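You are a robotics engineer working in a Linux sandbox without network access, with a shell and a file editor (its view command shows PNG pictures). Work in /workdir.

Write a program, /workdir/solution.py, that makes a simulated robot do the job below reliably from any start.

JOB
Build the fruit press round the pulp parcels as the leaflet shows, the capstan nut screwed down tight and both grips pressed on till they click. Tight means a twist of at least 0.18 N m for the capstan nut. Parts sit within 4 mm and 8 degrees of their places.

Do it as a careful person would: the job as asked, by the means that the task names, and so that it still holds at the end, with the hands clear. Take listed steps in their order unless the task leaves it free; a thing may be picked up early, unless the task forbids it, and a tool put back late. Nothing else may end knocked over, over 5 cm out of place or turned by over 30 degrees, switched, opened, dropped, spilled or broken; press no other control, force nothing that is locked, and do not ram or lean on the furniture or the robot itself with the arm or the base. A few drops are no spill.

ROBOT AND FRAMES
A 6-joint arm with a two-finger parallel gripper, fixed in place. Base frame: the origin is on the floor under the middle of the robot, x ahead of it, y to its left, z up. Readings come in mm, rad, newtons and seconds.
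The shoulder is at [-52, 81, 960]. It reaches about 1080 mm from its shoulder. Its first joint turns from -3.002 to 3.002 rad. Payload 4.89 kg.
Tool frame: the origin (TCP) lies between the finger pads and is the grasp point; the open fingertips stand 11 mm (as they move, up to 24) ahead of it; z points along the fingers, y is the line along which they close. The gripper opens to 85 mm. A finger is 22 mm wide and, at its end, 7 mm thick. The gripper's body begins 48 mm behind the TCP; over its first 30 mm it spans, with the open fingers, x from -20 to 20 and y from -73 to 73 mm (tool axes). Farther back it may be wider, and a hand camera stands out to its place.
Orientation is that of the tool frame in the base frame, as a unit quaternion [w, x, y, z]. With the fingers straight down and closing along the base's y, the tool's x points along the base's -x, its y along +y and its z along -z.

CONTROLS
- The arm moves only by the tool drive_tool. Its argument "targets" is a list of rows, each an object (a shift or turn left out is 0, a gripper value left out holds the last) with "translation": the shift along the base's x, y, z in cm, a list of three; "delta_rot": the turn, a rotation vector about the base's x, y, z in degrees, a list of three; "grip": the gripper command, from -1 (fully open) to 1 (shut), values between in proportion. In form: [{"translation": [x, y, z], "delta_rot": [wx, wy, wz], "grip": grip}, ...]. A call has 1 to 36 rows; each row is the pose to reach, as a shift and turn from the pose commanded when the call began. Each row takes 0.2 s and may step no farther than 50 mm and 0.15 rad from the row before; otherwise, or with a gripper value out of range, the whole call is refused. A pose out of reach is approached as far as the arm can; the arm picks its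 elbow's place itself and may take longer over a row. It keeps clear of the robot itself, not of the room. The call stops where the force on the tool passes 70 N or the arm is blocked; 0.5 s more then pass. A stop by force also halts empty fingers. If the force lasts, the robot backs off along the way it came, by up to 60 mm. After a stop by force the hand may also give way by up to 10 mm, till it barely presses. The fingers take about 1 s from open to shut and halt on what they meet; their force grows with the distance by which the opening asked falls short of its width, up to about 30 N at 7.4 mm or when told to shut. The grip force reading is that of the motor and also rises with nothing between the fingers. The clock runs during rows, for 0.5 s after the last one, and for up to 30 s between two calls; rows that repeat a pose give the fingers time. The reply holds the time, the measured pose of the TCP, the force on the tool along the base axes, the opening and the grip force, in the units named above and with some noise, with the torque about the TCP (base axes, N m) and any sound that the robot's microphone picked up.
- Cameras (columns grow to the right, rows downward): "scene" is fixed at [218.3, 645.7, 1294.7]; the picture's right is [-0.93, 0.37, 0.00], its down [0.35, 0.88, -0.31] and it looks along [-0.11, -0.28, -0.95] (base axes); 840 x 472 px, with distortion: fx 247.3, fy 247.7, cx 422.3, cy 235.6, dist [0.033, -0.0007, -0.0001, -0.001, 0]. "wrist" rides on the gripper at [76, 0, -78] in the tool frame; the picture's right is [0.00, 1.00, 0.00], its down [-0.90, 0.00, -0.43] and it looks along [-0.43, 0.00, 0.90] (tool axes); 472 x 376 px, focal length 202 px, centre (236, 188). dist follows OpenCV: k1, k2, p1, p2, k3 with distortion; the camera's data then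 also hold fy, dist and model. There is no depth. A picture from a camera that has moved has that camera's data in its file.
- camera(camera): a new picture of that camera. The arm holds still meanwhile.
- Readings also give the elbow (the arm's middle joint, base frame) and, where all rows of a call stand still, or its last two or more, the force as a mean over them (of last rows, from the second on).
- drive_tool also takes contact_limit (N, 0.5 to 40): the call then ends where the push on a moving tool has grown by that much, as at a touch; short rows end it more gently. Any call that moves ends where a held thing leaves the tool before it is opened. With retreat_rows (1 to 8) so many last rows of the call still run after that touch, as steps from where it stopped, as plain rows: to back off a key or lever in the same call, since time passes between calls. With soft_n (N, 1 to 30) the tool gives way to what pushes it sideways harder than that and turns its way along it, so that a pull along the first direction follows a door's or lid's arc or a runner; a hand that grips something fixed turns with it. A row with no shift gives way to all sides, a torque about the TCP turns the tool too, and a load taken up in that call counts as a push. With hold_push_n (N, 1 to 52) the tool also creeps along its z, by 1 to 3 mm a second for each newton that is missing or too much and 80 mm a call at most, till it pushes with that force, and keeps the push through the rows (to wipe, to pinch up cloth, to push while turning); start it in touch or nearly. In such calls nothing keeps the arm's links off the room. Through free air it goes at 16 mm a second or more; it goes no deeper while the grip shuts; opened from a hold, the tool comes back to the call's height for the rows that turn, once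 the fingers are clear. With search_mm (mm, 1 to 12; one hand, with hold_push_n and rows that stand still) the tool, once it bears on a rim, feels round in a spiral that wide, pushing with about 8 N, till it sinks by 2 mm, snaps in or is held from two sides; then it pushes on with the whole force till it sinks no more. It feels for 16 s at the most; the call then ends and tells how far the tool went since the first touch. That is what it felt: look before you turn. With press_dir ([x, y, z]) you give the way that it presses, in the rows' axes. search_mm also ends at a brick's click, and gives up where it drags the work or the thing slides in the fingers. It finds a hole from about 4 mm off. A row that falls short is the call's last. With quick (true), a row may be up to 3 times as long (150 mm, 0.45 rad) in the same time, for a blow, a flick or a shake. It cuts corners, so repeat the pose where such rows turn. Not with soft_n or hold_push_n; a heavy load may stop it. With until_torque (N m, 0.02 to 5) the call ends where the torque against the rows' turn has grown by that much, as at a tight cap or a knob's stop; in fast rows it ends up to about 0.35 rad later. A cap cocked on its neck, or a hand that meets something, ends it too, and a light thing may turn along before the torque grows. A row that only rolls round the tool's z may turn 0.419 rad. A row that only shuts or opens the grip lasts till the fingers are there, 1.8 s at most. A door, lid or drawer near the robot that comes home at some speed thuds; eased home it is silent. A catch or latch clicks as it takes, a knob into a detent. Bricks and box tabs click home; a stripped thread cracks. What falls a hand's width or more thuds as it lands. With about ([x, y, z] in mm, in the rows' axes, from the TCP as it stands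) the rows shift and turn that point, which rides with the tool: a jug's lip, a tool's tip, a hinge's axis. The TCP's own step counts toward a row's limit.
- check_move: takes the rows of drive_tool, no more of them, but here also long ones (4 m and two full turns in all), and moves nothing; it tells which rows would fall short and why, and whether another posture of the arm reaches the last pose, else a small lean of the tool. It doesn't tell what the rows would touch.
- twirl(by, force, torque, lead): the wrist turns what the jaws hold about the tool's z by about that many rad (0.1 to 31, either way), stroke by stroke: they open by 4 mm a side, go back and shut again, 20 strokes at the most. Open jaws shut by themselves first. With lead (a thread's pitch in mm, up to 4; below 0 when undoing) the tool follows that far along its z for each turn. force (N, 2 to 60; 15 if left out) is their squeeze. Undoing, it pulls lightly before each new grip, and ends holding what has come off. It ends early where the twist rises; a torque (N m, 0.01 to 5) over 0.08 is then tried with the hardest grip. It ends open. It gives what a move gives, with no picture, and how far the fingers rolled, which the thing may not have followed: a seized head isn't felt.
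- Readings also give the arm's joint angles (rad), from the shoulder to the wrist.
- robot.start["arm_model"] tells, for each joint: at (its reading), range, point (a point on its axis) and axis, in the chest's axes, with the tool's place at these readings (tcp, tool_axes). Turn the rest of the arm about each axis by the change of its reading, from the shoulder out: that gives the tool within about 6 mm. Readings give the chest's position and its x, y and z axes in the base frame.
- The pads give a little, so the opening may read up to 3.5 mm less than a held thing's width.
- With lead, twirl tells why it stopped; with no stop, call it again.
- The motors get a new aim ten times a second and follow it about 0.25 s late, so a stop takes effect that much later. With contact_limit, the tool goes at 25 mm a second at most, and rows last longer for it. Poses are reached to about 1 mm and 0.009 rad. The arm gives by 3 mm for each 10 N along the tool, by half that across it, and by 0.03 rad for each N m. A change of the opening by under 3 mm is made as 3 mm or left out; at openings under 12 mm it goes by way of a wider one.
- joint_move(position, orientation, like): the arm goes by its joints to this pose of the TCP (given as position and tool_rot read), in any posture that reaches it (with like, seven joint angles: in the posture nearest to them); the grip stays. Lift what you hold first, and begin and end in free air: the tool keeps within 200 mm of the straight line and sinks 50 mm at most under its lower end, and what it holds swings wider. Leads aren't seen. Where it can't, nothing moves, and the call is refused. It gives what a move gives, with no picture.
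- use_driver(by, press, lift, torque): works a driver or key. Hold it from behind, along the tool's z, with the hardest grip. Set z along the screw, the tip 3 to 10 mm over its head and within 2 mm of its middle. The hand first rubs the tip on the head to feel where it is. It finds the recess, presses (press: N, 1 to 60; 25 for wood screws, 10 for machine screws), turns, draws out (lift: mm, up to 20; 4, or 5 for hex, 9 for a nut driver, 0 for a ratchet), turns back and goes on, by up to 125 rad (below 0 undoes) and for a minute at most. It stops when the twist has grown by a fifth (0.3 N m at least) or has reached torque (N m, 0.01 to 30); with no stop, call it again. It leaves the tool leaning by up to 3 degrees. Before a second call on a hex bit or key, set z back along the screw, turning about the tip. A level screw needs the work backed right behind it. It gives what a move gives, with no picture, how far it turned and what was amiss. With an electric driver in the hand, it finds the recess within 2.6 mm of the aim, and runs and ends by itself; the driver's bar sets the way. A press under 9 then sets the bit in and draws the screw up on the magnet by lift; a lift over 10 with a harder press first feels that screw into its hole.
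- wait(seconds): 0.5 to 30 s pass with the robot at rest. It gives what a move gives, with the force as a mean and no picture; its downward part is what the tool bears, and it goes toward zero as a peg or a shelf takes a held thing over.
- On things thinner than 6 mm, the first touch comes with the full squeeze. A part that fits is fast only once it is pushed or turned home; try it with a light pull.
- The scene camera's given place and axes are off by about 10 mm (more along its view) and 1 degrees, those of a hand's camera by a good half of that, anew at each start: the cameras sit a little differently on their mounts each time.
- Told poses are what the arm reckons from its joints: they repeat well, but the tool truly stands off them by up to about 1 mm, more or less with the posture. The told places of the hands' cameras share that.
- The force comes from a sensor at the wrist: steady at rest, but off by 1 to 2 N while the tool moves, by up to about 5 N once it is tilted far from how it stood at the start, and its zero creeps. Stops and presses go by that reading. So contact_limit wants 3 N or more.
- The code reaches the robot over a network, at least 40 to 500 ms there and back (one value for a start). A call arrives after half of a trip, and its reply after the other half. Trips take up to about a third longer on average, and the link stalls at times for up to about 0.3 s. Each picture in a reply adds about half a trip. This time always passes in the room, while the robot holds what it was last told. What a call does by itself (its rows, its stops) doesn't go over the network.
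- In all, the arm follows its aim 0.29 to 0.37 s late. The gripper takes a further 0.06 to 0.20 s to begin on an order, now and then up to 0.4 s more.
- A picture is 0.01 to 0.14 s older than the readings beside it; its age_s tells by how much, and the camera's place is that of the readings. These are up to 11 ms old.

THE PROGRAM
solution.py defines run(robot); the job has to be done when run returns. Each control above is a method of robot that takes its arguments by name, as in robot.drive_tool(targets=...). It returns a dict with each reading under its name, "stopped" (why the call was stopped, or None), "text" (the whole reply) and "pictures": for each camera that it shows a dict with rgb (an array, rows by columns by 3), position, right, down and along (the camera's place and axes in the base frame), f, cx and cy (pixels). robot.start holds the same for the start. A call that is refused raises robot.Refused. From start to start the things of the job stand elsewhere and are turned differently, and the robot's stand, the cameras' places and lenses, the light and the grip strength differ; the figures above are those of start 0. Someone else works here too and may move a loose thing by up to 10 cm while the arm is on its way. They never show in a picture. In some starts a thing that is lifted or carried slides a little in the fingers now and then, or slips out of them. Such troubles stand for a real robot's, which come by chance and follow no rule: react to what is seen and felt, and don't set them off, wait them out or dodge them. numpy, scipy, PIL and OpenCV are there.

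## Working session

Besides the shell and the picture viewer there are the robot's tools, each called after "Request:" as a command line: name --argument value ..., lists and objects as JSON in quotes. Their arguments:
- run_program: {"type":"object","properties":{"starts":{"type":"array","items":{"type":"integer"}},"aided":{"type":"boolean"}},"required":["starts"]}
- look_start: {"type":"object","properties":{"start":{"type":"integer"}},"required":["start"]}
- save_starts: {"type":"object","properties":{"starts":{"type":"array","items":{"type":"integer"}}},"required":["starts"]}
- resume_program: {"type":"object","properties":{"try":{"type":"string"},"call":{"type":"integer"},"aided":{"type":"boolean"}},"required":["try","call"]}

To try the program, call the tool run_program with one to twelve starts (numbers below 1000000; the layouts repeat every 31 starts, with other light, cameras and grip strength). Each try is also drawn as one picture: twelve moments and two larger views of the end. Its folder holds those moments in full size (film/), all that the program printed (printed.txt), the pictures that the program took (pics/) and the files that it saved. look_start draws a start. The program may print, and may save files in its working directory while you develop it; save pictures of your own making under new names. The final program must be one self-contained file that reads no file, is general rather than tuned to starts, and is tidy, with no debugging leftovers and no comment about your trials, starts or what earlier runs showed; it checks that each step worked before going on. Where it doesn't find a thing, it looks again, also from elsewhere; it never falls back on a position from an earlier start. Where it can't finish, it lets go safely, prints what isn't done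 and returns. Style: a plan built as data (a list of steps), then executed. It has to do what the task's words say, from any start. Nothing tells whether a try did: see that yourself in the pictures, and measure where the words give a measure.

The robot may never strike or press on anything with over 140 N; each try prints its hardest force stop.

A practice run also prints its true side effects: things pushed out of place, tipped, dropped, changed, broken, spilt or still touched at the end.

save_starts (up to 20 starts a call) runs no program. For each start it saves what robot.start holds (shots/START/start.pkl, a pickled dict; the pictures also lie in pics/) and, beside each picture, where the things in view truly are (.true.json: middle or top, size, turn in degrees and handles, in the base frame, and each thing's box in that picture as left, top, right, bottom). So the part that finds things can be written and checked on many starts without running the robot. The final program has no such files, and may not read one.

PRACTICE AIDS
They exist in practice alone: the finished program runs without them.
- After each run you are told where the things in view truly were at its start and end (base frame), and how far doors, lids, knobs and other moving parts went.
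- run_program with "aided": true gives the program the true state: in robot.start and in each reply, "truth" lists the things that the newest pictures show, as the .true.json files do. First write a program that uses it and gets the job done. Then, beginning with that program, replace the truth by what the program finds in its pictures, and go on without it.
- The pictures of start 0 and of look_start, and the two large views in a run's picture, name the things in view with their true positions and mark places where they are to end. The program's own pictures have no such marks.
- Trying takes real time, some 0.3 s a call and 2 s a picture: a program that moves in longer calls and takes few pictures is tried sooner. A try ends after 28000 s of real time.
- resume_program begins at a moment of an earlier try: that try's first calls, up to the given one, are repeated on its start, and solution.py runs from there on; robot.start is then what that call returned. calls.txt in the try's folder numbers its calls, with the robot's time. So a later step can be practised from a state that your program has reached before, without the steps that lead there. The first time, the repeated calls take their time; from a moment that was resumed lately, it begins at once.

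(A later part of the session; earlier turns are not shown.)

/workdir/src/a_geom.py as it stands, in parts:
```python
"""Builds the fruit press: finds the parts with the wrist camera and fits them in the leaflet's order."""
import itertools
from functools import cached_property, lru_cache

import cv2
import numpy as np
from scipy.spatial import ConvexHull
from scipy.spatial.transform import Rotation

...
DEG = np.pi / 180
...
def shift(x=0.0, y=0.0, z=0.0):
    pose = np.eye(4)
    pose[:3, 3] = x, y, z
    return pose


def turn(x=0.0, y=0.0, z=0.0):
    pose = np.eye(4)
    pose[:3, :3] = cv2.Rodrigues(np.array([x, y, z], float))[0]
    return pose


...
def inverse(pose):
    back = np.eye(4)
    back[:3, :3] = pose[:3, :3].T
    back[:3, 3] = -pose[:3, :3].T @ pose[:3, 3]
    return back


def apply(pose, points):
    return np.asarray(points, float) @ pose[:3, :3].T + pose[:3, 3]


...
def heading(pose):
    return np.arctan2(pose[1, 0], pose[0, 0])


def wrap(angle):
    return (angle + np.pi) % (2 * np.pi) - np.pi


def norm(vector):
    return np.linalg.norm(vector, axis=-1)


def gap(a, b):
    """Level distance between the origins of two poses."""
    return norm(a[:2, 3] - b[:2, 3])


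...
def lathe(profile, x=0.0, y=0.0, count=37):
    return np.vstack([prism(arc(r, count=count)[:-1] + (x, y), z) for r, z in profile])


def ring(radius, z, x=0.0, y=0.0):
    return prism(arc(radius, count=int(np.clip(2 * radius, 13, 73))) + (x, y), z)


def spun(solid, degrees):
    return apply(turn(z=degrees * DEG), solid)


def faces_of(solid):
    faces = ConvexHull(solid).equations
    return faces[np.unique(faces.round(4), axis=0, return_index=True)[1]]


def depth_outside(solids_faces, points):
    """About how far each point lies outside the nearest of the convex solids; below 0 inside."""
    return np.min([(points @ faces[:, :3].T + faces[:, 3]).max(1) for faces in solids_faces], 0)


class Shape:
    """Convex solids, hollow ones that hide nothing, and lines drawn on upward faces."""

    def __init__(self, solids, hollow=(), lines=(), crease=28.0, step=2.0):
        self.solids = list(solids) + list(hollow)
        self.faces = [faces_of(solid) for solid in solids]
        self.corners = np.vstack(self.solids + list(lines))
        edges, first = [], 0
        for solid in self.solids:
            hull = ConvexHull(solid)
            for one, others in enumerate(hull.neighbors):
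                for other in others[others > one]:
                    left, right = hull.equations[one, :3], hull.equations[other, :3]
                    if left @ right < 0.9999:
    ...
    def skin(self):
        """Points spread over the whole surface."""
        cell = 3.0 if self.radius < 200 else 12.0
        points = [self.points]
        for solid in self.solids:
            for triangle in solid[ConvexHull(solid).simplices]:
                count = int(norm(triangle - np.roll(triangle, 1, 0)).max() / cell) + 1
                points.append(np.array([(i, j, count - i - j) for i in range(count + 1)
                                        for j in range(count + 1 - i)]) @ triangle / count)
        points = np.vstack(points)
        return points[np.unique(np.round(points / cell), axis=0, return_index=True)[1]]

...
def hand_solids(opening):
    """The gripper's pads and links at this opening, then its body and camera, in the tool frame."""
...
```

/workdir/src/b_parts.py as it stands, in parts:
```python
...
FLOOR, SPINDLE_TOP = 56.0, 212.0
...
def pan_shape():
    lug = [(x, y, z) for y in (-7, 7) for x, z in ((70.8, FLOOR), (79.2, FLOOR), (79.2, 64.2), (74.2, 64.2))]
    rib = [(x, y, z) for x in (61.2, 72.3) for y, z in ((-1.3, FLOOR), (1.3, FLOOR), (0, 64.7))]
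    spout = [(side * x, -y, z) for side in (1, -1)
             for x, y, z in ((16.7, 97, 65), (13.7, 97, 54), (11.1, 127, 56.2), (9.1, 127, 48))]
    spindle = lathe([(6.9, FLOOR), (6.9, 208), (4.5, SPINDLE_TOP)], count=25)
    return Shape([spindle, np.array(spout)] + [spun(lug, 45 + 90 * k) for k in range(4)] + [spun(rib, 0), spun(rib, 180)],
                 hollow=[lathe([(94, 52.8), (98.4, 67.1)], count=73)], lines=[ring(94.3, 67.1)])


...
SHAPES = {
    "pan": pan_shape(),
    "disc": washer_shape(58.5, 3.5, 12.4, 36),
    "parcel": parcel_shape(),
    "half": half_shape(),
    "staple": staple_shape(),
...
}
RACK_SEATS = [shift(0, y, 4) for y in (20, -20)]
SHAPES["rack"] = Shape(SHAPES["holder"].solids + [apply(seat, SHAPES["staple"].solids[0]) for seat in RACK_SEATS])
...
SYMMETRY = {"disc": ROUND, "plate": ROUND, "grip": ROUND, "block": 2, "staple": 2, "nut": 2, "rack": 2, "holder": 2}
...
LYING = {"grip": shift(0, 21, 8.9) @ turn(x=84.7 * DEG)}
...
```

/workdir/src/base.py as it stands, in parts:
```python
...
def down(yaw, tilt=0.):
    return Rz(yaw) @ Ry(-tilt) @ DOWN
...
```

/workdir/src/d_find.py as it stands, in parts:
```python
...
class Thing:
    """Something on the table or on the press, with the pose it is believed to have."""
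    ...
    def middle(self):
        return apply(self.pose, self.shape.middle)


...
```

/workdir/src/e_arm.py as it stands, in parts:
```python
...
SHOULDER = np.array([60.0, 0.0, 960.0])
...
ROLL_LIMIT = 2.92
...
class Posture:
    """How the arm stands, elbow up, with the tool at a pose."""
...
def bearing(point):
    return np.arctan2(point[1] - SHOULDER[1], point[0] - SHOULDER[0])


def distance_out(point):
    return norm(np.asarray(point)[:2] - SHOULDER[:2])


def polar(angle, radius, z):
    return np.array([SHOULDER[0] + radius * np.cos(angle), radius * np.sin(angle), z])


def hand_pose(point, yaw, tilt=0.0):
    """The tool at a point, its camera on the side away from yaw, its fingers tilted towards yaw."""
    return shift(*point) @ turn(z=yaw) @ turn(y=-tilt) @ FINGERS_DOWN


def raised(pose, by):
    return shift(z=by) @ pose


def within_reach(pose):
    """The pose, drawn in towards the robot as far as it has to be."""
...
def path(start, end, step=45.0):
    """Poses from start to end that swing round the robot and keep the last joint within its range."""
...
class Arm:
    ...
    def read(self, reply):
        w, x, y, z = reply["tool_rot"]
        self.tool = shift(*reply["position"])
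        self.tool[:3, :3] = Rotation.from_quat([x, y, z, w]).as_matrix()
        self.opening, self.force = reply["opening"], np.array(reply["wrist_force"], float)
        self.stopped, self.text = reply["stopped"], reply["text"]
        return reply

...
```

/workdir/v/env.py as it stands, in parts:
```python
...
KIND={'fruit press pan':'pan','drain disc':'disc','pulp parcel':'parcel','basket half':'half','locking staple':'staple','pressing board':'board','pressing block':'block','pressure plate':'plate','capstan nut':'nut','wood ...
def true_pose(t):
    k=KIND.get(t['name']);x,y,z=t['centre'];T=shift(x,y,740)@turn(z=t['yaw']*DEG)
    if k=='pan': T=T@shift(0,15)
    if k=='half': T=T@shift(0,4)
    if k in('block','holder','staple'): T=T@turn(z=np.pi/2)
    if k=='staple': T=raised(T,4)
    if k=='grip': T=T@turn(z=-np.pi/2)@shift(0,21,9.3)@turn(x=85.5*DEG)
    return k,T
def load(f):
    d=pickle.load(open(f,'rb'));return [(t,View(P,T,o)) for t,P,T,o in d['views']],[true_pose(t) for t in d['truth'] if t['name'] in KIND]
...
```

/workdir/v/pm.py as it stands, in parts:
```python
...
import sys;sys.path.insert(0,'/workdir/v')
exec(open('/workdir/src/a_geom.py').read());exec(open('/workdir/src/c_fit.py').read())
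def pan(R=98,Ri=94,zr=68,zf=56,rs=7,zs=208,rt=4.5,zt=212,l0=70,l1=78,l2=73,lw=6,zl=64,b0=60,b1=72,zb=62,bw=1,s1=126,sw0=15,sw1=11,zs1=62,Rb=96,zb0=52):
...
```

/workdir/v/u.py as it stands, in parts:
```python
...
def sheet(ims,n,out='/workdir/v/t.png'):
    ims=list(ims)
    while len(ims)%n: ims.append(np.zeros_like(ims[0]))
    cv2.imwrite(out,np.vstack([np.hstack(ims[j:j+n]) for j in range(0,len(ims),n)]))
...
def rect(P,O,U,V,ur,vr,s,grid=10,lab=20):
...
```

View /workdir/v/t.png

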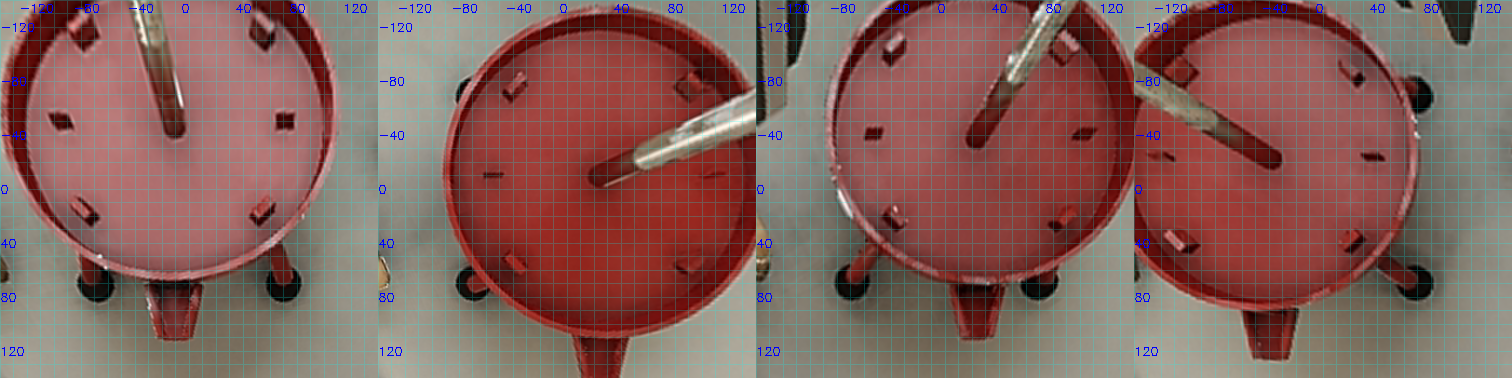

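```bash
cd /workdir
python3 - <<'E'
import pickle
print({tuple(pickle.load(open(f'/workdir/shots/{s}/start.pkl','rb'))['chest position']) for s in range(34)})
import re
p='/workdir/src/a_geom.py';s=open(p).read()
s=s.replace('''    """Convex solids, hollow ones that hide nothing, and lines drawn on upward faces."""

    def __init__(self, solids, hollow=(), lines=(), crease=28.0, step=2.0):
        self.solids = list(solids) + list(hollow)
''','''    """Convex solids, hollow ones that hide nothing, lines on upward faces, and unseen solids that only take up room."""

    def __init__(self, solids, hollow=(), lines=(), unseen=(), crease=28.0, step=2.0):
        self.solids, self.filled = list(solids) + list(hollow), list(solids) + list(unseen)
''')
s=s.replace('''        points = [self.points]
        for solid in self.solids:''','''        points = [self.points]
        for solid in self.filled:''')
s=s.replace("from scipy.spatial import ConvexHull\n","from scipy.spatial import ConvexHull, cKDTree\n")
open(p,'w').write(s)
p='/workdir/src/b_parts.py';s=open(p).read()
s=s.replace('''    return Shape([spindle, np.array(spout)] + [spun(lug, 45 + 90 * k) for k in range(4)] + [spun(rib, 0), spun(rib, 180)],
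                 hollow=[lathe([(94, 52.8), (98.4, 67.1)], count=73)], lines=[ring(94.3, 67.1)])
''','''    feet = [spun(lathe([(13, 0), (8, 12)], 98, 0, 9), 45 + 90 * k) for k in range(4)]
    return Shape([spindle, np.array(spout)] + [spun(lug, 45 + 90 * k) for k in range(4)] + [spun(rib, 0), spun(rib, 180)],
                 hollow=[lathe([(94, 52.8), (98.4, 67.1)], count=73)], lines=[ring(94.3, 67.1)],
                 unseen=feet + [lathe([(94, 52), (94, FLOOR)])])
''')
s=s.replace('''RACK_SEATS =''','''SHAPES["bowl"] = Shape(SHAPES["pan"].solids[:1], hollow=SHAPES["pan"].solids[-1:], lines=[ring(94.3, 67.1)])
RACK_SEATS =''')
open(p,'w').write(s)
E
cat > src/f_plan.py <<'E'


# ---------------------------------------------------------------- grasps and free room

def along(*offsets):
    return [(shift(x=x), 0.04 * abs(x)) for x in offsets]


# Where a part can be held: its width there, the lowest and highest level for the pads, and the places with their costs.
HOLDS = {
    "disc": (24.8, 9.0, 36.0, along(0)),
    "parcel": (41.0, 32.0, 58.0, along(0, 9, -9, 18, -18)),
    "half": (8.7, 66.0, 85.0, [(shift(y=-40) @ turn(z=25.1 * k * DEG) @ shift(y=64.5), 1.5 * k * k) for k in range(-2, 3)]),
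    "staple": (7.2, 36.0, 50.0, along(0)),
    "board": (16.2, 14.0, 30.0, along(0, 12, -12, 24, -24)),
    "block": (24.0, 7.0, 24.0, along(0, 10, -10, 20, -20, 29, -29)),
    "plate": (31.8, 7.7, 18.0, along(0)),
    "nut": (29.4, 12.7, 28.0, along(0)),
    "grip": (23.4, 3.0, 18.0, [(inverse(LYING["grip"]) @ shift(y=-8) @ turn(z=np.pi / 2), 0.0)]),
}
TILTS = (0, 14, -14, 28, -28, 38, -38, 46, -46, 55, -55)
PICK_PLAY, RELEASE_PLAY = 15.0, 8.0
LIFTS = (0, 12, 28, 50, 80, 120)


@lru_cache(maxsize=None)
def grasps_of(kind):
    """Pairs of a tool pose in the part's frame and its cost."""
    width, low, top, places = HOLDS[kind]
    tip = hand_solids(width)[0][:, 2].max()
    grasps = []
    for tilt in TILTS:
        pose = hand_pose((0, 0, 0), 0.0, tilt * DEG)
        pad = apply(pose, [(x, 0, tip - z) for x in range(-11, 12, 2) for z in range(0, 39, 2)])
        lift = (low + 5 if kind == "half" and abs(tilt) > 30 else low) - pad[:, 2].min()
        touching = pad[pad[:, 2] + lift <= top, 0]
        pose = shift(-(touching.min() + touching.max()) / 2, 0, lift) @ pose
        sides = (0,) if kind in SYMMETRY and kind not in LYING else (0, np.pi)
        grasps += [(place @ turn(z=side) @ pose, cost + abs(tilt) / 25 + 0.3 * (tilt < 0))
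                   for place, cost in places for side in sides]
    return grasps


def alike(kind, pose):
    """The poses in which the part looks just the same."""
    count = SYMMETRY.get(kind, 1)
    return [pose @ turn(z=2 * np.pi * k / count) for k in range(count)]


class Bulk:
    """Convex solids in the tool frame, packed for quick distance checks."""

    def __init__(self, solids):
        faces = [faces_of(solid) for solid in solids]
        self.starts = np.cumsum([0] + [len(some) for some in faces[:-1]])
        self.faces, self.corners = np.vstack(faces), np.vstack(solids)

    def distances(self, points):
        return np.maximum.reduceat(points @ self.faces[:, :3].T + self.faces[:, 3], self.starts, 1).min(0)


@lru_cache(maxsize=None)
def hand_bulk(opening):
    return Bulk(hand_solids(opening))


def awkwardness(tool):
    """A cost for the arm's posture at this tool pose, infinite where it can't work there."""
    posture = Posture(tool)
    if not posture.possible or abs(posture.roll) > ROLL_LIMIT - 0.15 or tool[2, 2] > 0.01:
        return np.inf
    slack = min(posture.slack, Posture(raised(tool, 45)).slack)
    if slack < 6:
        return np.inf
    out, aside, _ = turn(z=-bearing(tool[:3, 3]))[:3, :3] @ tool[:3, 2]
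    return max(0, 30 - slack) / 15 + 3 * max(0, -out) + abs(aside) + abs(posture.roll) / 8


class Room:
    """The free room above the table, over the area that the parts are spread on."""

    def __init__(self, table, area, things):
        self.table, self.area = table, area
        self.clouds = [apply(thing.pose, thing.shape.skin) for thing in things]
        self.lows, self.highs = (np.array([pick(cloud, 0) for cloud in self.clouds]) for pick in (np.min, np.max))
        self.coarse = np.vstack([cloud[::9] for cloud in self.clouds])

    def gaps(self, tool, bulk):
        """How far each of the bulk's solids stays from the things."""
        corners = apply(tool, bulk.corners)
        low, high = corners.min(0) - 16, corners.max(0) + 16
        near = [self.clouds[i] for i in np.flatnonzero(((self.highs > low) & (self.lows < high)).all(1))]
        points = np.vstack(near + [high])
        points = apply(inverse(tool), points[((points >= low) & (points <= high)).all(1)])
        within = ((points > bulk.corners.min(0) - 16) & (points < bulk.corners.max(0) + 16)).all(1)
        return bulk.distances(np.vstack([points[within], (0, 0, 1000)]))

    def arm_is_clear(self, tool):
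        posture = Posture(tool)
        for start, end, radius in posture.links:
            share = np.clip((self.coarse - start) @ (end - start) / ((end - start) @ (end - start)), 0, 1)
            if (min(norm(self.coarse - start - share[:, None] * (end - start)).min(),
                    start[2] - self.table, end[2] - self.table) < radius + 14
                    or depth_outside([self.area], start[None, :2])[0] > 215):
                return False
        return True

    def crowding(self, tool, opening, least=2.0):
        """A cost for how near the hand comes to things at this pose and above it, infinite where it is too near."""
        bulk = hand_bulk(round(opening))
        corners = apply(tool, bulk.corners)
        heights = corners[:, 2] - self.table
        if heights.min() < least or heights[bulk.corners[:, 2] < -45].min() < 8 or not self.arm_is_clear(tool):
            return np.inf
        gaps = np.inf
        for lift in LIFTS:
            gaps = np.minimum(gaps, self.gaps(raised(tool, lift), bulk))
            if gaps[:2].min() < least or gaps[2:].min() < 2 * least:
                return np.inf
        return (np.maximum(0, 12 - gaps) ** 2).sum() / 36

    def easiest(self, poses, grasp, opening, bound=np.inf):
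        """The cost and the part's pose among these at which the grasp is the easiest."""
        ranked = [(awkwardness(pose @ grasp), pose) for pose in poses if abs((pose @ grasp)[2, 1]) < 0.12]
        best = (bound, None)
        for cost, pose in sorted(ranked, key=lambda entry: entry[0]):
            if cost < best[0]:
                cost += self.crowding(pose @ grasp, opening)
                best = (cost, pose) if cost < best[0] else best
        return best if best[1] is not None else (np.inf, None)

    def route(self, start, goal, bulk):
        """Poses on the lowest clear way from start to goal: up, across and down."""
        for level in (105, 145, 185, 230, 290):
            ends = [within_reach(raised(pose, max(0, self.table + level - apply(pose, bulk.corners)[:, 2].min())))
                    for pose in (start, goal)]
            if all(self.gaps(pose, bulk).min() > 14 for pose in [ends[0]] + path(*ends, 25)):
                break
        return ends + [goal]

    def free_spots(self, kind, footprint):
        """Poses for a part on the free table top within the footprint, the roomiest first."""
        tree = cKDTree(self.coarse[:, :2])
        spots = np.array([polar(angle, radius, 0)[:2] for radius in range(500, 860, 15)
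                          for angle in np.arange(-np.pi, np.pi, 15 / radius)])
        spots = spots[depth_outside([footprint], spots) < 0]
        taken, poses = [], []
        for spot in spots[np.argsort(-np.minimum(tree.query(spots)[0], 35 - depth_outside([footprint], spots)))]:
            if len(taken) < 14 and all(norm(spot - other) > 40 for other in taken):
                taken.append(spot)
                for yaw in np.arange(0, 360, 20) * DEG:
                    pose = shift(*spot, self.table) @ turn(z=yaw) @ LYING.get(kind, np.eye(4))
                    outline = apply(pose, SHAPES[kind].points)[:, :2]
                    room = tree.query(outline)[0].min()
                    if room > 14 and depth_outside([footprint], outline).max() < 0:
                        poses.append((room, pose))
        return [pose for _, pose in sorted(poses, key=lambda entry: -entry[0])]


def best_transfer(room, kind, sources, targets, grasps):
    """The easiest way to move a part from one of the source poses to one of the targets: cost, grasp, source, target."""
    width, best = HOLDS[kind][0], (np.inf, None, None, None)
    for grasp, cost in sorted(grasps, key=lambda entry: entry[1]):
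        taking, source = room.easiest(sources, grasp, width + PICK_PLAY, best[0] - cost)
        if source is not None:
            leaving, target = room.easiest(targets, grasp, width + RELEASE_PLAY, best[0] - cost - taking)
            if target is not None:
                best = (cost + taking + leaving, grasp, source, target)
    return best


def best_detour(room, kind, sources, targets, grasps, footprint):
    """Like best_transfer, but to a free spot on the table from where the part can go on to a target."""
    width = HOLDS[kind][0]
    first = [entry for entry in grasps_of(kind) if room.easiest(sources, entry[0], width + PICK_PLAY)[1] is not None]
    second = [entry for entry in grasps if room.easiest(targets, entry[0], width + RELEASE_PLAY)[1] is not None]
    ways = []
    for spot in room.free_spots(kind, footprint) if first and second else ():
        there = best_transfer(room, kind, sources, alike(kind, spot), first)
        onward = best_transfer(room, kind, alike(kind, spot), targets, second)[0] if there[1] is not None else np.inf
        if onward < np.inf:
            ways.append((there[0] + onward, *there[1:]))
        if len(ways) == 6:
            break
    return min(ways, key=lambda way: way[0], default=(np.inf, None, None, None))
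E
python3 - <<'E'
p='/workdir/src/a_geom.py';s=open(p).read()
s=s.replace("points @ faces[:, :3].T + faces[:, 3]).max(1) for faces in solids_faces","points @ faces[:, :-1].T + faces[:, -1]).max(1) for faces in solids_faces")
open(p,'w').write(s)
E
cat > v/t4.py <<'E'
from env import *
import json
SE={'disc':[shift(z=56)],'parcel':[turn(z=a)@shift(0,35,59.5) for a in(0,np.pi)],'half':[turn(z=a)@shift(0,40,56) for a in(0,np.pi)],
'staple':[turn(z=a)@shift(83.5,0,107)@turn(z=np.pi/2) for a in(0,np.pi)],'board':[turn(z=a)@shift(0,29.5,117.5) for a in(0,np.pi)],
'block':[turn(z=a)@shift(24,0,146.7)@turn(z=np.pi/2) for a in(0,np.pi)],'plate':[shift(z=170.6)],'nut':[shift(z=188.5)],'grip':[turn(z=a+1)@shift(55.5,0,198.7) for a in(0,np.pi)]}
def desc(kind,g,src):
    T=src@g;return '%+d'%round(np.degrees(np.arccos(-T[2,2]))*(1 if T[2,0]<=1e-6 else -1))+('' if kind in('disc','plate','nut','grip','staple') else '@%d'%round((g@shift(z=14))[0,3]))
for s in map(int,sys.argv[1:]):
    tr=json.load(open(f'../shots/{s}/pics/000_scene.true.json'))['things'];TH=[Thing(*true_pose(t)) for t in tr if t['name'] in KIND];t0=time.time()
    for t in TH:
        if t.kind=='grip': t.pose=shift(*apply(t.pose,[0,0,21])[:2],740)@turn(z=heading(t.pose))@LYING['grip']
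    pan=TH[0];st=[t for t in TH if t.kind=='staple']
    if not any(t.kind=='holder' for t in TH): H=st[0].pose.copy();H[:3,3]=(st[0].pose+st[1].pose)[:3,3]/2-[0,0,4];TH.append(Thing('holder',H))
    foot=faces_of(np.vstack([apply(t.pose,t.shape.corners)[:,:2] for t in TH if t.kind!='pan']+[apply(pan.pose,ring(90,0))[:,:2]]));area=faces_of(np.array([t.middle[:2] for t in TH]+[SHOULDER[:2]]))
    b=bearing(pan.pose[:3,3]);far=max((apply(t.pose,t.shape.corners)[:,:2]-pan.pose[:2,3])@[np.cos(b),np.sin(b)] for t in TH if t.kind=='pan' for _ in [0]) if 0 else 0
    o=''
    loose=[t for t in TH if t.kind not in('pan','holder')]
    for kind,seats in SE.items():
        seats=[pan.pose@S for S in seats]
        while seats:
            G=[g for g in grasps_of(kind) if kind!='nut' or g[0][2,2]<-.999];tg=[P for S in seats for P in alike(kind,S)]
            W=[(best_transfer(Room(740,area,[x for x in TH if x is not t]),kind,alike(kind,t.pose),tg,G),t) for t in loose if t.kind==kind]
            (c,g,src,dst),t=min(W,key=lambda w:w[0][0])
            if g is None:
                W=[(best_detour(Room(740,area,[x for x in TH if x is not t]),kind,alike(kind,t.pose),tg,G,foot),t) for t in loose if t.kind==kind]
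                (c,g,src,dst),t=min(W,key=lambda w:w[0][0])
                if g is None: o+=f'{kind} FAIL r={distance_out(t.pose[:3,3]):.0f}|';S=seats.pop();t.pose=S;loose.remove(t);continue
                o+=f'(via {desc(kind,g,src)} {c:.0f})';t.pose=dst;continue
            o+=f'{kind[:2]}{desc(kind,g,src)} {c:.0f}|';t.pose=dst;loose.remove(t);seats=[S for S in seats if gap(S,dst)>1]
    print(s,o,round(time.time()-t0),flush=True)
E
cd v; export OMP_NUM_THREADS=1 OPENBLAS_NUM_THREADS=1; (timeout 500 python3 t4.py 0 1 2 3 > o1 2>&1 &  timeout 500 python3 t4.py 5 11 15 21 > o2 2>&1; wait); cat o1 o2
```

```text
{(-0.1, -0.1, 959.9), (0.0, -0.0, 960.2), (0.1, 0.2, 959.9), (0.1, -0.0, 960.0), (0.0, 0.1, 960.0), (0.0, -0.0, 959.9), (-0.1, -0.0, 960.0), (0.1, -0.0, 960.1), (0.2, -0.0, 960.1), (-0.0, 0.1, 960.2), (-0.1, -0.0, 959.8), (0.1, 0.1, 960.0), (-0.2, -0.0, 959.9), (-0.1, -0.0, 959.9), (0.0, 0.1, 959.9), (0.2, -0.2, 960.0), (0.0, 0.2, 960.0), (0.0, -0.1, 960.0), (-0.0, 0.2, 960.1), (-0.1, 0.1, 959.9), (-0.0, -0.1, 960.1), (-0.2, -0.1, 960.1), (0.1, -0.1, 960.0), (0.0, 0.0, 960.0), (0.2, -0.1, 960.0), (0.0, 0.0, 960.1)}
0 di+46 4|parcel FAIL r=709|parcel FAIL r=850|ha+38@1 4|ha+38@-1 4|st+46 5|st+46 5|bo+38@-12 9|bo+38@12 10|block FAIL r=861|block FAIL r=700|pl+0 1|nu+0 0|gr+0 0|(via +46 7)gr-14 3| 14
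1 di+46 4|parcel FAIL r=748|parcel FAIL r=883|ha+38@1 3|ha+38@29 6|st+46 5|st+46 5|bo+38@12 9|bo+38@12 10|block FAIL r=674|block FAIL r=721|pl+0 1|nu+0 0|gr+0 0|gr-14 2| 12
2 di+46 4|parcel FAIL r=1039|parcel FAIL r=890|ha+38@-1 3|ha+38@-1 4|st+46 5|st+46 5|bo+38@-12 9|bo+38@12 10|block FAIL r=605|block FAIL r=793|pl+14 2|nu+0 0|gr+0 0|gr+0 2| 10
3 di+46 4|parcel FAIL r=878|parcel FAIL r=1073|ha+38@1 4|ha+38@-1 4|st+46 5|st+46 5|bo+38@12 9|bo+38@12 10|block FAIL r=596|block FAIL r=933|pl+0 1|nu+0 0|gr+0 0|gr+14 2| 9
5 di+46 4|parcel FAIL r=840|parcel FAIL r=1020|ha+38@1 3|ha+38@-1 3|st+46 6|st+46 6|bo+38@12 9|bo-38@12 11|block FAIL r=885|block FAIL r=880|pl+14 2|nu+0 0|gr+0 0|gr+14 2| 11
11 di+46 4|parcel FAIL r=852|parcel FAIL r=939|ha+38@1 4|ha+55@3 6|st+46 4|st+46 5|bo+38@12 9|bo-38@12 10|block FAIL r=615|block FAIL r=825|pl+14 2|nu+0 0|gr+0 0|gr+14 2| 10
15 di+46 4|parcel FAIL r=971|parcel FAIL r=868|ha+38@1 4|ha+38@-50 12|st+46 5|st+46 5|bo+38@-12 9|bo+38@-12 10|block FAIL r=925|block FAIL r=1009|pl+0 1|nu+0 0|gr+0 0|gr+14 2| 8
21 di+46 4|parcel FAIL r=811|parcel FAIL r=970|ha+38@1 4|ha+38@1 4|st+46 5|st+46 5|bo+38@12 9|bo+38@-12 10|block FAIL r=884|block FAIL r=530|pl+0 1|nu+0 0|gr+0 0|gr+14 2| 10
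```

```bash
cd /workdir && python3 - <<'E'
p='/workdir/src/f_plan.py';s=open(p).read()
s=s.replace('along(0, 9, -9, 18, -18)','along(0, 12, -12, 24, -24, 27, -27)').replace('(24.0, 7.0, 24.0, along(0, 10, -10, 20, -20, 29, -29))','(24.0, 9.0, 24.0, along(0, 12, -12, 25, -25, 30, -30))').replace('(7.2, 36.0, 50.0','(7.2, 37.5, 50.0')
open(p,'w').write(s)
E
cd v; export OMP_NUM_THREADS=1 OPENBLAS_NUM_THREADS=1; (timeout 560 python3 t4.py $(seq 0 15) > o1 2>&1 &  timeout 560 python3 t4.py $(seq 16 30) > o2 2>&1; wait); cat o1 o2
```

```text
0 di+46 4|pa+14@-26 5|pa+14@26 5|ha+38@1 4|ha+38@-1 4|st+0 3|st+0 3|bo+38@-12 9|bo+38@12 10|bl+14@-31 6|block FAIL r=861|pl+0 1|nu+0 0|gr+0 0|(via +46 7)gr-14 3| 11
1 di+46 4|pa+14@26 5|pa+14@-26 5|ha+38@1 3|ha+38@29 6|st+0 2|st+0 2|bo+38@12 9|bo+38@12 10|bl+14@-31 6|bl+14@-31 6|pl+0 1|nu+0 0|gr+0 0|gr-14 2| 9
2 di+46 4|pa+14@26 4|pa+38@-22 7|ha+38@-1 3|ha+38@-1 4|st+0 2|st+0 2|bo+38@-12 9|bo+38@12 10|bl+14@-31 6|bl+14@-31 6|pl+14 2|nu+0 0|gr+0 0|gr+0 2| 7
3 di+46 4|pa+14@-26 4|parcel FAIL r=1073|ha+38@1 4|ha+38@-1 4|st+0 2|st+0 2|bo+38@12 9|bo+38@12 10|bl+14@-31 6|block FAIL r=933|pl+0 1|nu+0 0|gr+0 0|gr+14 2| 7
4 di+46 4|pa+14@26 4|pa+14@-26 5|ha+38@1 4|ha+38@-1 4|st+0 2|st+0 3|bo+38@12 10|bo-38@12 10|bl+14@-31 6|bl+14@-31 6|pl+14 2|nu+0 0|gr+0 0|gr+0 2| 10
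5 di+46 4|pa+14@26 4|parcel FAIL r=1020|ha+38@1 3|ha+38@-1 3|st+0 3|st+0 3|bo+38@12 9|bo-38@12 11|bl+14@-31 6|bl+14@-31 6|pl+14 2|nu+0 0|gr+0 0|gr+14 2| 7
6 di+46 4|pa+14@26 5|pa+14@26 5|ha+38@1 4|ha+38@-26 5|st+0 2|st+0 2|bo+38@12 9|bo+38@-12 10|bl+14@-31 6|bl+14@-31 6|pl+0 1|nu+0 0|gr+0 0|gr-14 2| 9
7 di+46 4|pa+14@-26 4|pa+14@-26 5|ha+38@-1 3|ha+38@1 3|st+0 2|st+0 3|bo+38@12 9|bo+38@-12 10|bl+14@-31 6|bl+14@-31 6|pl+0 1|nu+0 0|gr+0 0|gr-14 2| 9
8 di+46 4|pa+14@26 5|pa+14@26 5|ha+38@-1 3|(via +46@28 9)ha+38@1 4|st+0 2|st+0 2|bo+38@-12 10|bo+38@-12 10|bl+14@-31 6|bl+14@-31 6|pl+38 2|nu+0 0|gr+0 0|(via +14 3)gr-14 2| 11
9 di+46 4|pa+14@-26 4|pa+14@26 5|ha+38@1 3|ha+38@-1 3|st+0 3|st+0 3|bo+38@12 9|bo-38@12 12|bl+14@-31 6|bl+14@-31 6|pl+0 1|nu+0 0|gr+0 1|gr+0 1| 9
10 di+46 4|pa+14@26 4|(via +14@1 6)pa+14@-26 4|ha+38@1 3|ha+38@-1 3|st+0 3|st+0 3|bo+38@12 9|bo-38@12 11|bl+14@-31 6|bl-14@26 10|pl+0 1|nu+0 0|gr+0 0|gr+0 1| 8
11 di+46 4|pa+14@26 5|pa-28@-24 6|ha+38@1 4|ha+55@3 6|st+0 2|st+0 2|bo+38@12 9|bo-38@12 10|bl+14@-31 6|bl+14@-31 6|pl+14 2|nu+0 0|gr+0 0|gr+14 2| 7
12 di+46 4|pa+14@-26 5|pa+14@-26 5|ha+38@-1 3|ha+38@1 4|st+0 2|st+0 2|bo+38@12 9|bo+38@-12 9|bl+14@-31 6|bl+46@-29 10|pl+0 1|nu+0 0|gr+0 0|gr+0 1| 8
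13 di+46 4|pa+14@-26 5|pa-14@-26 5|ha+38@-1 3|ha+38@1 4|st+0 2|st+0 3|bo+38@12 9|bo-38@-12 11|bl+14@-31 6|bl+14@-31 6|pl+0 1|nu+0 0|gr+0 0|gr+0 2| 7
14 di+46 4|pa+14@26 5|parcel FAIL r=1062|ha+38@-1 3|ha+38@1 4|st+0 2|st+0 2|bo+38@12 9|bo+38@12 10|bl+14@-31 6|bl+14@-31 6|pl+0 1|nu+0 0|gr+0 0|gr+14 2| 6
15 di+46 4|pa+14@-26 4|parcel FAIL r=971|ha+38@1 4|ha+38@-50 12|st+0 2|st+0 2|bo+38@-12 9|bo+38@-12 10|bl+14@-31 5|bl+28@-26 7|pl+0 1|nu+0 0|gr+0 0|gr+14 2| 6
16 di+46 4|pa+14@26 4|pa+28@24 6|ha+38@1 4|ha+38@-1 4|st+0 2|st+0 2|bo+38@12 9|bo+38@12 10|bl+14@-31 6|bl+14@-31 6|pl+0 1|nu+0 0|gr+0 0|gr+0 4| 8
17 di+46 4|pa+14@-26 5|pa+14@26 5|ha+38@-1 3|ha+38@1 4|st+0 3|st+0 3|bo+38@12 9|bo+38@12 10|bl+14@-31 6|bl+14@-31 6|pl+0 1|(via +14 1)nu+0 0|gr+0 0|gr-28 2| 11
18 di+46 4|pa+14@26 5|pa+14@-26 5|ha+38@-1 3|ha+38@1 4|st+0 2|st+0 2|bo+38@12 9|bo+38@-12 9|bl+14@-31 6|bl+14@-31 7|pl+0 1|nu+0 0|gr+0 0|gr+0 2| 6
19 di+46 3|pa+14@-26 5|pa+14@26 5|ha+38@-1 3|ha+38@-1 4|st+0 3|st+0 3|bo+38@12 9|bo-38@12 10|bl+14@-31 6|bl+46@-29 9|pl+0 1|nu+0 0|gr+0 0|gr-28 2| 10
20 di+46 4|pa+14@26 4|parcel FAIL r=949|ha+38@1 3|ha+38@-1 4|st+0 3|st+0 3|bo+38@-12 9|bo+38@12 9|bl+14@-31 6|bl+14@-31 6|pl+38 2|nu+0 0|gr+0 1|gr+14 2| 7
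21 di+46 4|pa+14@-26 5|parcel FAIL r=970|ha+38@1 4|ha+38@1 4|st+0 2|st+0 2|bo+38@12 9|bo+38@-12 10|bl+14@-31 6|bl+14@-31 6|pl+0 1|nu+0 0|gr+0 0|gr+14 2| 8
22 di+46 4|pa+14@26 4|pa+28@-24 5|ha+38@1 3|ha+38@-50 10|st+0 3|st+0 3|bo+38@12 8|bo+38@-12 9|bl+14@-31 6|bl+14@-31 6|pl+38 2|nu+0 0|gr+0 0|gr+0 1| 7
23 di+46 4|pa+14@-26 4|pa-14@-26 5|ha+38@1 3|ha+38@-1 3|st+0 3|st+0 3|bo+38@-12 8|bo+38@12 9|bl+14@-31 6|bl+14@-31 6|pl+0 1|nu+0 0|gr+0 0|gr+0 1| 9
24 di+46 4|pa+14@26 5|pa+14@-26 5|ha+38@-1 3|(via +28@0 6)ha+38@-29 5|st+0 2|st+0 3|bo+38@12 9|bo+38@-12 11|bl+14@-31 6|bl+28@-26 7|pl+0 1|nu+0 1|gr+0 0|gr-28 3| 9
25 di+46 4|pa+14@-26 5|pa+28@24 7|ha+38@1 4|ha+38@1 4|st+0 2|st+0 2|bo+38@12 9|bo+38@-12 10|bl+14@-31 6|bl+14@-31 6|pl+38 2|nu+0 0|gr+0 0|gr+14 2| 8
26 di+46 4|pa+14@-26 5|pa+14@26 6|ha+38@1 4|ha+38@1 4|st+0 2|st+0 2|bo+38@12 9|bo+38@12 10|bl+14@-31 6|bl+14@-31 6|pl+0 1|nu+0 0|gr+0 0|gr-14 2| 8
27 di+46 4|pa+14@-26 5|pa+14@26 5|ha+38@1 4|ha+38@1 4|st+0 2|st+0 2|bo+38@12 9|bo+38@12 10|bl+14@-31 6|bl+14@-31 6|pl+14 2|nu+0 0|gr+0 0|gr+14 2| 9
28 di+46 4|pa+14@26 4|pa-14@26 7|ha+38@1 3|ha+38@-29 5|st+0 3|st+0 3|bo+38@12 8|bo+38@-12 10|bl+14@-31 6|bl-14@31 8|pl+38 2|nu+0 0|gr+0 1|gr+28 2| 6
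29 di+46 4|pa+14@26 5|pa+14@-26 5|ha+38@-1 3|ha+38@1 4|st+0 3|st+0 3|bo+38@12 9|bo+38@-12 10|bl+14@-31 6|bl-14@31 7|pl+0 1|nu+0 0|gr+0 0|gr+0 1| 8
30 di+46 4|pa+14@-26 5|pa+14@-26 6|ha+38@1 3|ha+38@1 4|st+0 2|st+0 2|bo+38@12 9|bo+38@-12 10|bl+14@-31 6|bl+14@-31 6|pl+0 1|nu+0 0|gr+0 0|gr+14 2| 9
```

```bash
cd /workdir/v && cat > t5.py <<'E'
from env import *
import json
for s in range(31):
    tr=json.load(open(f'../shots/{s}/pics/000_scene.true.json'))['things'];TH=[Thing(*true_pose(t)) for t in tr if t['name'] in KIND]
    for t in TH:
        r=distance_out(t.pose[:3,3])
        if t.kind in('parcel','block') and r>925:
            a=wrap(heading(t.pose)-bearing(t.pose[:3,3]))/DEG
            o=[]
            for skew in (0,15,30,45):
                best=max((Posture(t.pose@shift(x)@turn(z=(side+k*skew)*DEG)@hand_pose((0,0,(25 if t.kind=='parcel' else 5)+24),0,tl*DEG)@shift(z=-8)).slack,tl,x) for x in (0,-20,20) for side in (0,180) for k in (1,-1) for tl in (14,28,38,46,55,62))
                o.append('%.0f/%d/%d'%best)
            if float(o[0].split('/')[0])<25: print(s,t.kind,round(r),round(a),o,'near',round(min(cKDTree(apply(x.pose,x.shape.skin)[:,:2]).query(apply(t.pose,t.shape.points)[:,:2])[0].min() for x in TH if x is not t)))
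E
python3 t5.py
```

```text
2 parcel 1039 -35 ['22/55/-20', '46/55/-20', '59/62/-20', '59/55/-20'] near 117
3 parcel 1073 151 ['-0/55/20', '19/55/20', '28/62/20', '22/55/20'] near 102
3 block 933 -78 ['12/38/-20', '50/46/-20', '83/46/-20', '112/55/-20'] near 38
5 parcel 1020 106 ['-60/46/20', '-23/46/20', '10/55/20', '39/55/20'] near 69
14 parcel 1062 36 ['8/55/-20', '27/55/-20', '37/62/-20', '33/62/-20'] near 57
15 parcel 971 74 ['-8/55/-20', '43/62/-20', '75/55/-20', '99/55/-20'] near 66
20 parcel 949 -105 ['10/55/20', '63/62/20', '96/55/20', '120/55/20'] near 109
21 parcel 970 104 ['-18/46/20', '20/46/20', '53/55/20', '83/55/20'] near 120
25 parcel 954 112 ['22/46/20', '57/46/20', '89/55/20', '115/55/20'] near 68
```

```bash
cd /workdir && python3 - <<'E'
p='/workdir/src/f_plan.py';s=open(p).read()
i=s.index('def best_transfer')
s=s[:i]+'''Transfer = namedtuple("Transfer", "cost thing grasp source target opening", defaults=(np.inf,) + (None,) * 5)


def sources_for(thing, grasp, skew):
    """The part's poses to grasp it by; with a skew, the closing fingers first turn it by that much."""
    pivot = shift(*apply(thing.pose @ grasp, (0, 0, 14))[:2]) if skew else np.eye(4)
    return [pivot @ turn(z=angle) @ inverse(pivot) @ pose for pose in alike(thing.kind, thing.pose)
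            for angle in {skew, -skew} if not skew or gap(pose @ grasp, thing.pose @ grasp) < 1]


def best_transfer(room, thing, targets, grasps, skew=0.0):
    """The easiest way to move a part to one of the target poses with a single grasp."""
    width, best = HOLDS[thing.kind][0], Transfer()
    opening = min(85.0, width + PICK_PLAY + 75 * np.tan(skew))
    for grasp, cost in sorted(grasps, key=lambda entry: entry[1]):
        taking, source = room.easiest(sources_for(thing, grasp, skew), grasp, opening, best.cost - cost)
        if source is not None:
            leaving, target = room.easiest(targets, grasp, width + RELEASE_PLAY, best.cost - cost - taking)
            if target is not None:
                best = Transfer(cost + taking + leaving, thing, grasp, source, target, opening)
    return best


def best_detour(room, thing, targets, grasps, footprint):
    """The easiest way to move a part to a free spot on the table from where it can go on to a target."""
    kind, width, ways = thing.kind, HOLDS[thing.kind][0], []
    onward = [entry for entry in grasps if room.easiest(targets, entry[0], width + RELEASE_PLAY)[1] is not None]
    spots = room.free_spots(kind, footprint) if onward else []
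    for skew in np.array([0, 12, 24, 34, 42]) * DEG:
        first = [entry for entry in grasps_of(kind) if best_transfer(room, thing, None, [entry], skew).thing]
        for spot in spots if first else ():
            there = best_transfer(room, thing, alike(kind, spot), first, skew)
            rest = best_transfer(room, Thing(kind, spot), targets, onward).cost if there.thing else np.inf
            if rest < np.inf:
                ways.append(there._replace(cost=there.cost + rest + 20 * skew))
            if len(ways) == 6:
                break
        if ways:
            break
    return min(ways, key=lambda way: way.cost, default=Transfer())
'''
s=s.replace('''            leaving, target = room.easiest(targets, grasp, width + RELEASE_PLAY, best.cost - cost - taking)
''','''            leaving, target = room.easiest(targets or [source], grasp, width + RELEASE_PLAY, best.cost - cost - taking)
''')
s=s.replace('''    pivot = shift(*apply(thing.pose @ grasp, (0, 0, 14))[:2]) if skew else np.eye(4)
    return [pivot @ turn(z=angle) @ inverse(pivot) @ pose for pose in alike(thing.kind, thing.pose)
            for angle in {skew, -skew} if not skew or gap(pose @ grasp, thing.pose @ grasp) < 1]
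''','''    pivots = [(shift(*apply(pose @ grasp, (0, 0, 14))), pose) for pose in alike(thing.kind, thing.pose)]
    return [pivot @ turn(z=angle) @ inverse(pivot) @ pose for pivot, pose in pivots for angle in {skew, -skew}]
''')
s=s.replace('(41.0, 32.0, 58.0','(41.0, 30.0, 58.0')
open(p,'w').write(s)
p='/workdir/src/a_geom.py';s=open(p).read()
s=s.replace("import itertools\n","import itertools\nfrom collections import namedtuple\n")
open(p,'w').write(s)
p='/workdir/v/t4.py';s=open(p).read()
i=s.index("            W=[(best_transfer");j=s.index("            o+=f'{kind[:2]}")
s=s[:i]+'''            c,t,g,src,dst,op=min([best_transfer(Room(740,area,[x for x in TH if x is not t]),t,tg,G) for t in loose if t.kind==kind],key=lambda w:w.cost)
            if g is None:
                c,t,g,src,dst,op=min([best_detour(Room(740,area,[x for x in TH if x is not t]),t,tg,G,foot) for t in loose if t.kind==kind],key=lambda w:w.cost)
                if g is None:
                    t=[t for t in loose if t.kind==kind][0];R=Room(740,area,[x for x in TH if x is not t]);print(len(R.free_spots(kind,foot)),[(desc(kind,g,P),round(awkwardness(P@g),1),R.arm_is_clear(P@g),R.gaps(P@g,hand_bulk(39)).min().round(1),R.gaps(P@g,hand_bulk(39)).argmin()) for g,_ in G for P in alike(kind,t.pose) if awkwardness(P@g)<9 and R.gaps(P@g,hand_bulk(39)).min()>2][:40])
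                    o+=f'{kind} FAIL r={distance_out(t.pose[:3,3]):.0f}|';S=seats.pop();t.pose=S;loose.remove(t);continue
                o+=f'(via {desc(kind,g,src)} op{op:.0f} {c:.0f})';t.pose=dst;continue
'''+s[j:]
open(p,'w').write(s)
E
cd v; export OMP_NUM_THREADS=1 OPENBLAS_NUM_THREADS=1; (timeout 560 python3 t4.py 0 3 5 > o1 2>&1 &  timeout 560 python3 t4.py 14 15 20 21 > o2 2>&1; wait); cat o1 o2 | sed 's/np.float64//g;s/np.int64//g'
```

```text
0 di+46 4|pa-14@-26 5|pa+14@26 6|ha+38@1 4|ha+38@-1 4|st+0 3|st+0 3|bo+38@-12 9|bo+38@12 10|bl+14@-31 6|(via +38@-31 op55 14)bl+14@-31 5|pl+0 1|nu+0 0|gr+0 0|(via +46 op38 7)gr-14 3| 14
3 di+46 4|pa+14@-26 5|(via +46@19 op85 18)pa+14@26 5|ha+38@1 4|ha+38@-1 4|st+0 2|st+0 2|bo+38@12 9|bo+38@12 10|bl+14@-31 6|(via +38@-1 op72 18)bl+14@-31 5|pl+0 1|nu+0 0|gr+0 0|gr+14 2| 12
5 di+46 4|pa+28@24 5|(via +38@19 op85 22)pa+14@-26 5|ha+38@1 3|ha+38@-1 3|st+0 3|st+0 3|bo+38@12 9|bo-38@12 11|bl+14@-31 6|bl+14@-31 6|pl+14 2|nu+0 0|gr+0 0|gr+14 2| 9
217 [('+55@-15', (2.1), False, (14.5), (6)), ('+55@-18', (1.9), False, (15.3), (6)), ('-55@-15', (2.3), False, (14.5), (7)), ('-55@-18', (2.1), False, (15.3), (7))]
14 di+46 4|pa+14@26 5|parcel FAIL r=1062|ha+38@-1 3|ha+38@1 4|st+0 2|st+0 2|bo+38@12 9|bo+38@12 10|bl+14@-31 6|bl+14@-31 6|pl+0 1|nu+0 0|gr+0 0|gr+14 2| 9
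15 di+46 4|pa+14@-26 5|(via +46@-35 op85 22)pa+14@26 5|ha+38@1 4|ha+38@-50 12|st+0 2|st+0 2|bo+38@-12 9|bo+38@-12 10|bl+14@-31 5|bl+28@-26 7|pl+0 1|nu+0 0|gr+0 0|gr+14 2| 8
20 di+46 4|pa+28@24 5|(via +28@-3 op72 12)pa-14@26 6|ha+38@1 3|ha+38@-1 4|st+0 3|st+0 3|bo+38@-12 9|bo+38@12 9|bl+14@-31 6|bl+14@-31 6|pl+38 2|nu+0 0|gr+0 1|gr+14 2| 10
21 di+46 4|pa-14@26 5|(via +38@-5 op72 13)pa+14@26 5|ha+38@1 4|ha+38@1 4|st+0 2|st+0 2|bo+38@12 9|bo+38@-12 10|bl+14@-31 6|bl+14@-31 6|pl+0 1|nu+0 0|gr+0 0|gr+14 2| 10
```

```bash
cd /workdir/v && cat > t5.py <<'E'
from env import *
import json
for s in (14,3,11,2):
    tr=json.load(open(f'../shots/{s}/pics/000_scene.true.json'))['things'];TH=[Thing(*true_pose(t)) for t in tr if t['name'] in KIND]
    t=max([t for t in TH if t.kind==('half' if s==11 else 'parcel')],key=lambda t:distance_out(t.pose[:3,3]));area=faces_of(np.array([t.middle[:2] for t in TH]+[SHOULDER[:2]]))
    R=Room(740,area,[x for x in TH if x is not t]);out=[]
    for sk in (0,12,24,34):
      for g,c in grasps_of(t.kind):
        for P in sources_for(t,g,sk*DEG):
            T=P@g
            if awkwardness(T)<9:
                d=[]
                for start,end,radius in Posture(T).links:
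                    share = np.clip((R.coarse - start) @ (end - start) / ((end - start) @ (end - start)), 0, 1)
                    d.append(round(norm(R.coarse - start - share[:, None] * (end - start)).min()))
                out.append((min(d),sk,round(np.degrees(np.arccos(-T[2,2]))),d,round(Posture(T).links[0][1][2]-740),round(Posture(T).slack),round(R.gaps(T,hand_bulk(85)).min())))
    print(s,*sorted(out,reverse=True)[:12:2],sep='\n')
E
python3 t5.py
```

```text
14
(110, 34, 38, [118, 110, 116, 271], 184, 6, -3)
(96, 34, 38, [109, 96, 120, 301], 184, 18, -6)
(86, 24, 46, [87, 86, 87, 258], 152, 8, -6)
(83, 34, 46, [85, 83, 84, 305], 150, 29, -6)
(78, 24, 38, [88, 78, 120, 289], 187, 14, -6)
(75, 24, 38, [86, 75, 120, 294], 187, 16, -6)
3
(112, 34, 38, [124, 112, 114, 271], 185, 6, 36)
(100, 24, 38, [129, 112, 100, 278], 184, 8, 30)
(84, 34, 46, [89, 84, 92, 294], 151, 22, 30)
(73, 24, 46, [98, 86, 73, 262], 150, 8, 37)
(71, 24, 46, [101, 82, 71, 289], 150, 18, 32)
(57, 12, 46, [100, 71, 57, 275], 150, 10, 2)
11
(139, 12, 38, [172, 152, 139, 336], 229, 10, 968)
(129, 34, 38, [149, 129, 147, 374], 230, 31, 968)
(112, 0, 46, [132, 112, 125, 329], 199, 16, 968)
(110, 24, 38, [129, 110, 161, 359], 235, 23, 968)
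(106, 12, 46, [140, 121, 106, 350], 194, 24, 968)
(94, 24, 46, [142, 109, 94, 359], 192, 26, 968)
2
(132, 34, 28, [140, 138, 132, 301], 222, 16, 968)
(130, 24, 28, [137, 137, 130, 299], 222, 14, 53)
(102, 34, 38, [110, 106, 102, 322], 184, 42, 58)
(100, 24, 38, [105, 105, 100, 326], 184, 38, 45)
(100, 0, 38, [118, 106, 100, 297], 190, 13, 16)
(99, 0, 38, [117, 106, 99, 292], 190, 11, 968)
```

```bash
cd /workdir/v && sed -i 's/for s in (14,3,11,2)/for s in (14,)/; s/print(s,\*sorted(out,reverse=True)\[:12:2\]/print(s,*sorted([o for o in out if o[-1]>0],reverse=True)[:12]/; s/round(R.gaps(T,hand_bulk(85)).min()))/int(R.gaps(T,hand_bulk(85)).argmin()),round(R.gaps(T,hand_bulk(85)).min()))/' t5.py && python3 t5.py; python3 - <<'E'
from env import *
P=pickle.load(open('../shots/14/start.pkl','rb'))['pictures']['scene'];import json;tr=json.load(open(f'../shots/14/pics/000_scene.true.json'))['things'];c=np.array([t for t in tr if 'parcel' in t['name']][0]['centre']);c[2]=740
U,V,_=u.ax(bearing(c)/DEG)
u.sheet([u.rect(P,c,-V,-U,(-400,400),(-300,350),.8,100,200)],1)
E
```

```text
14
```

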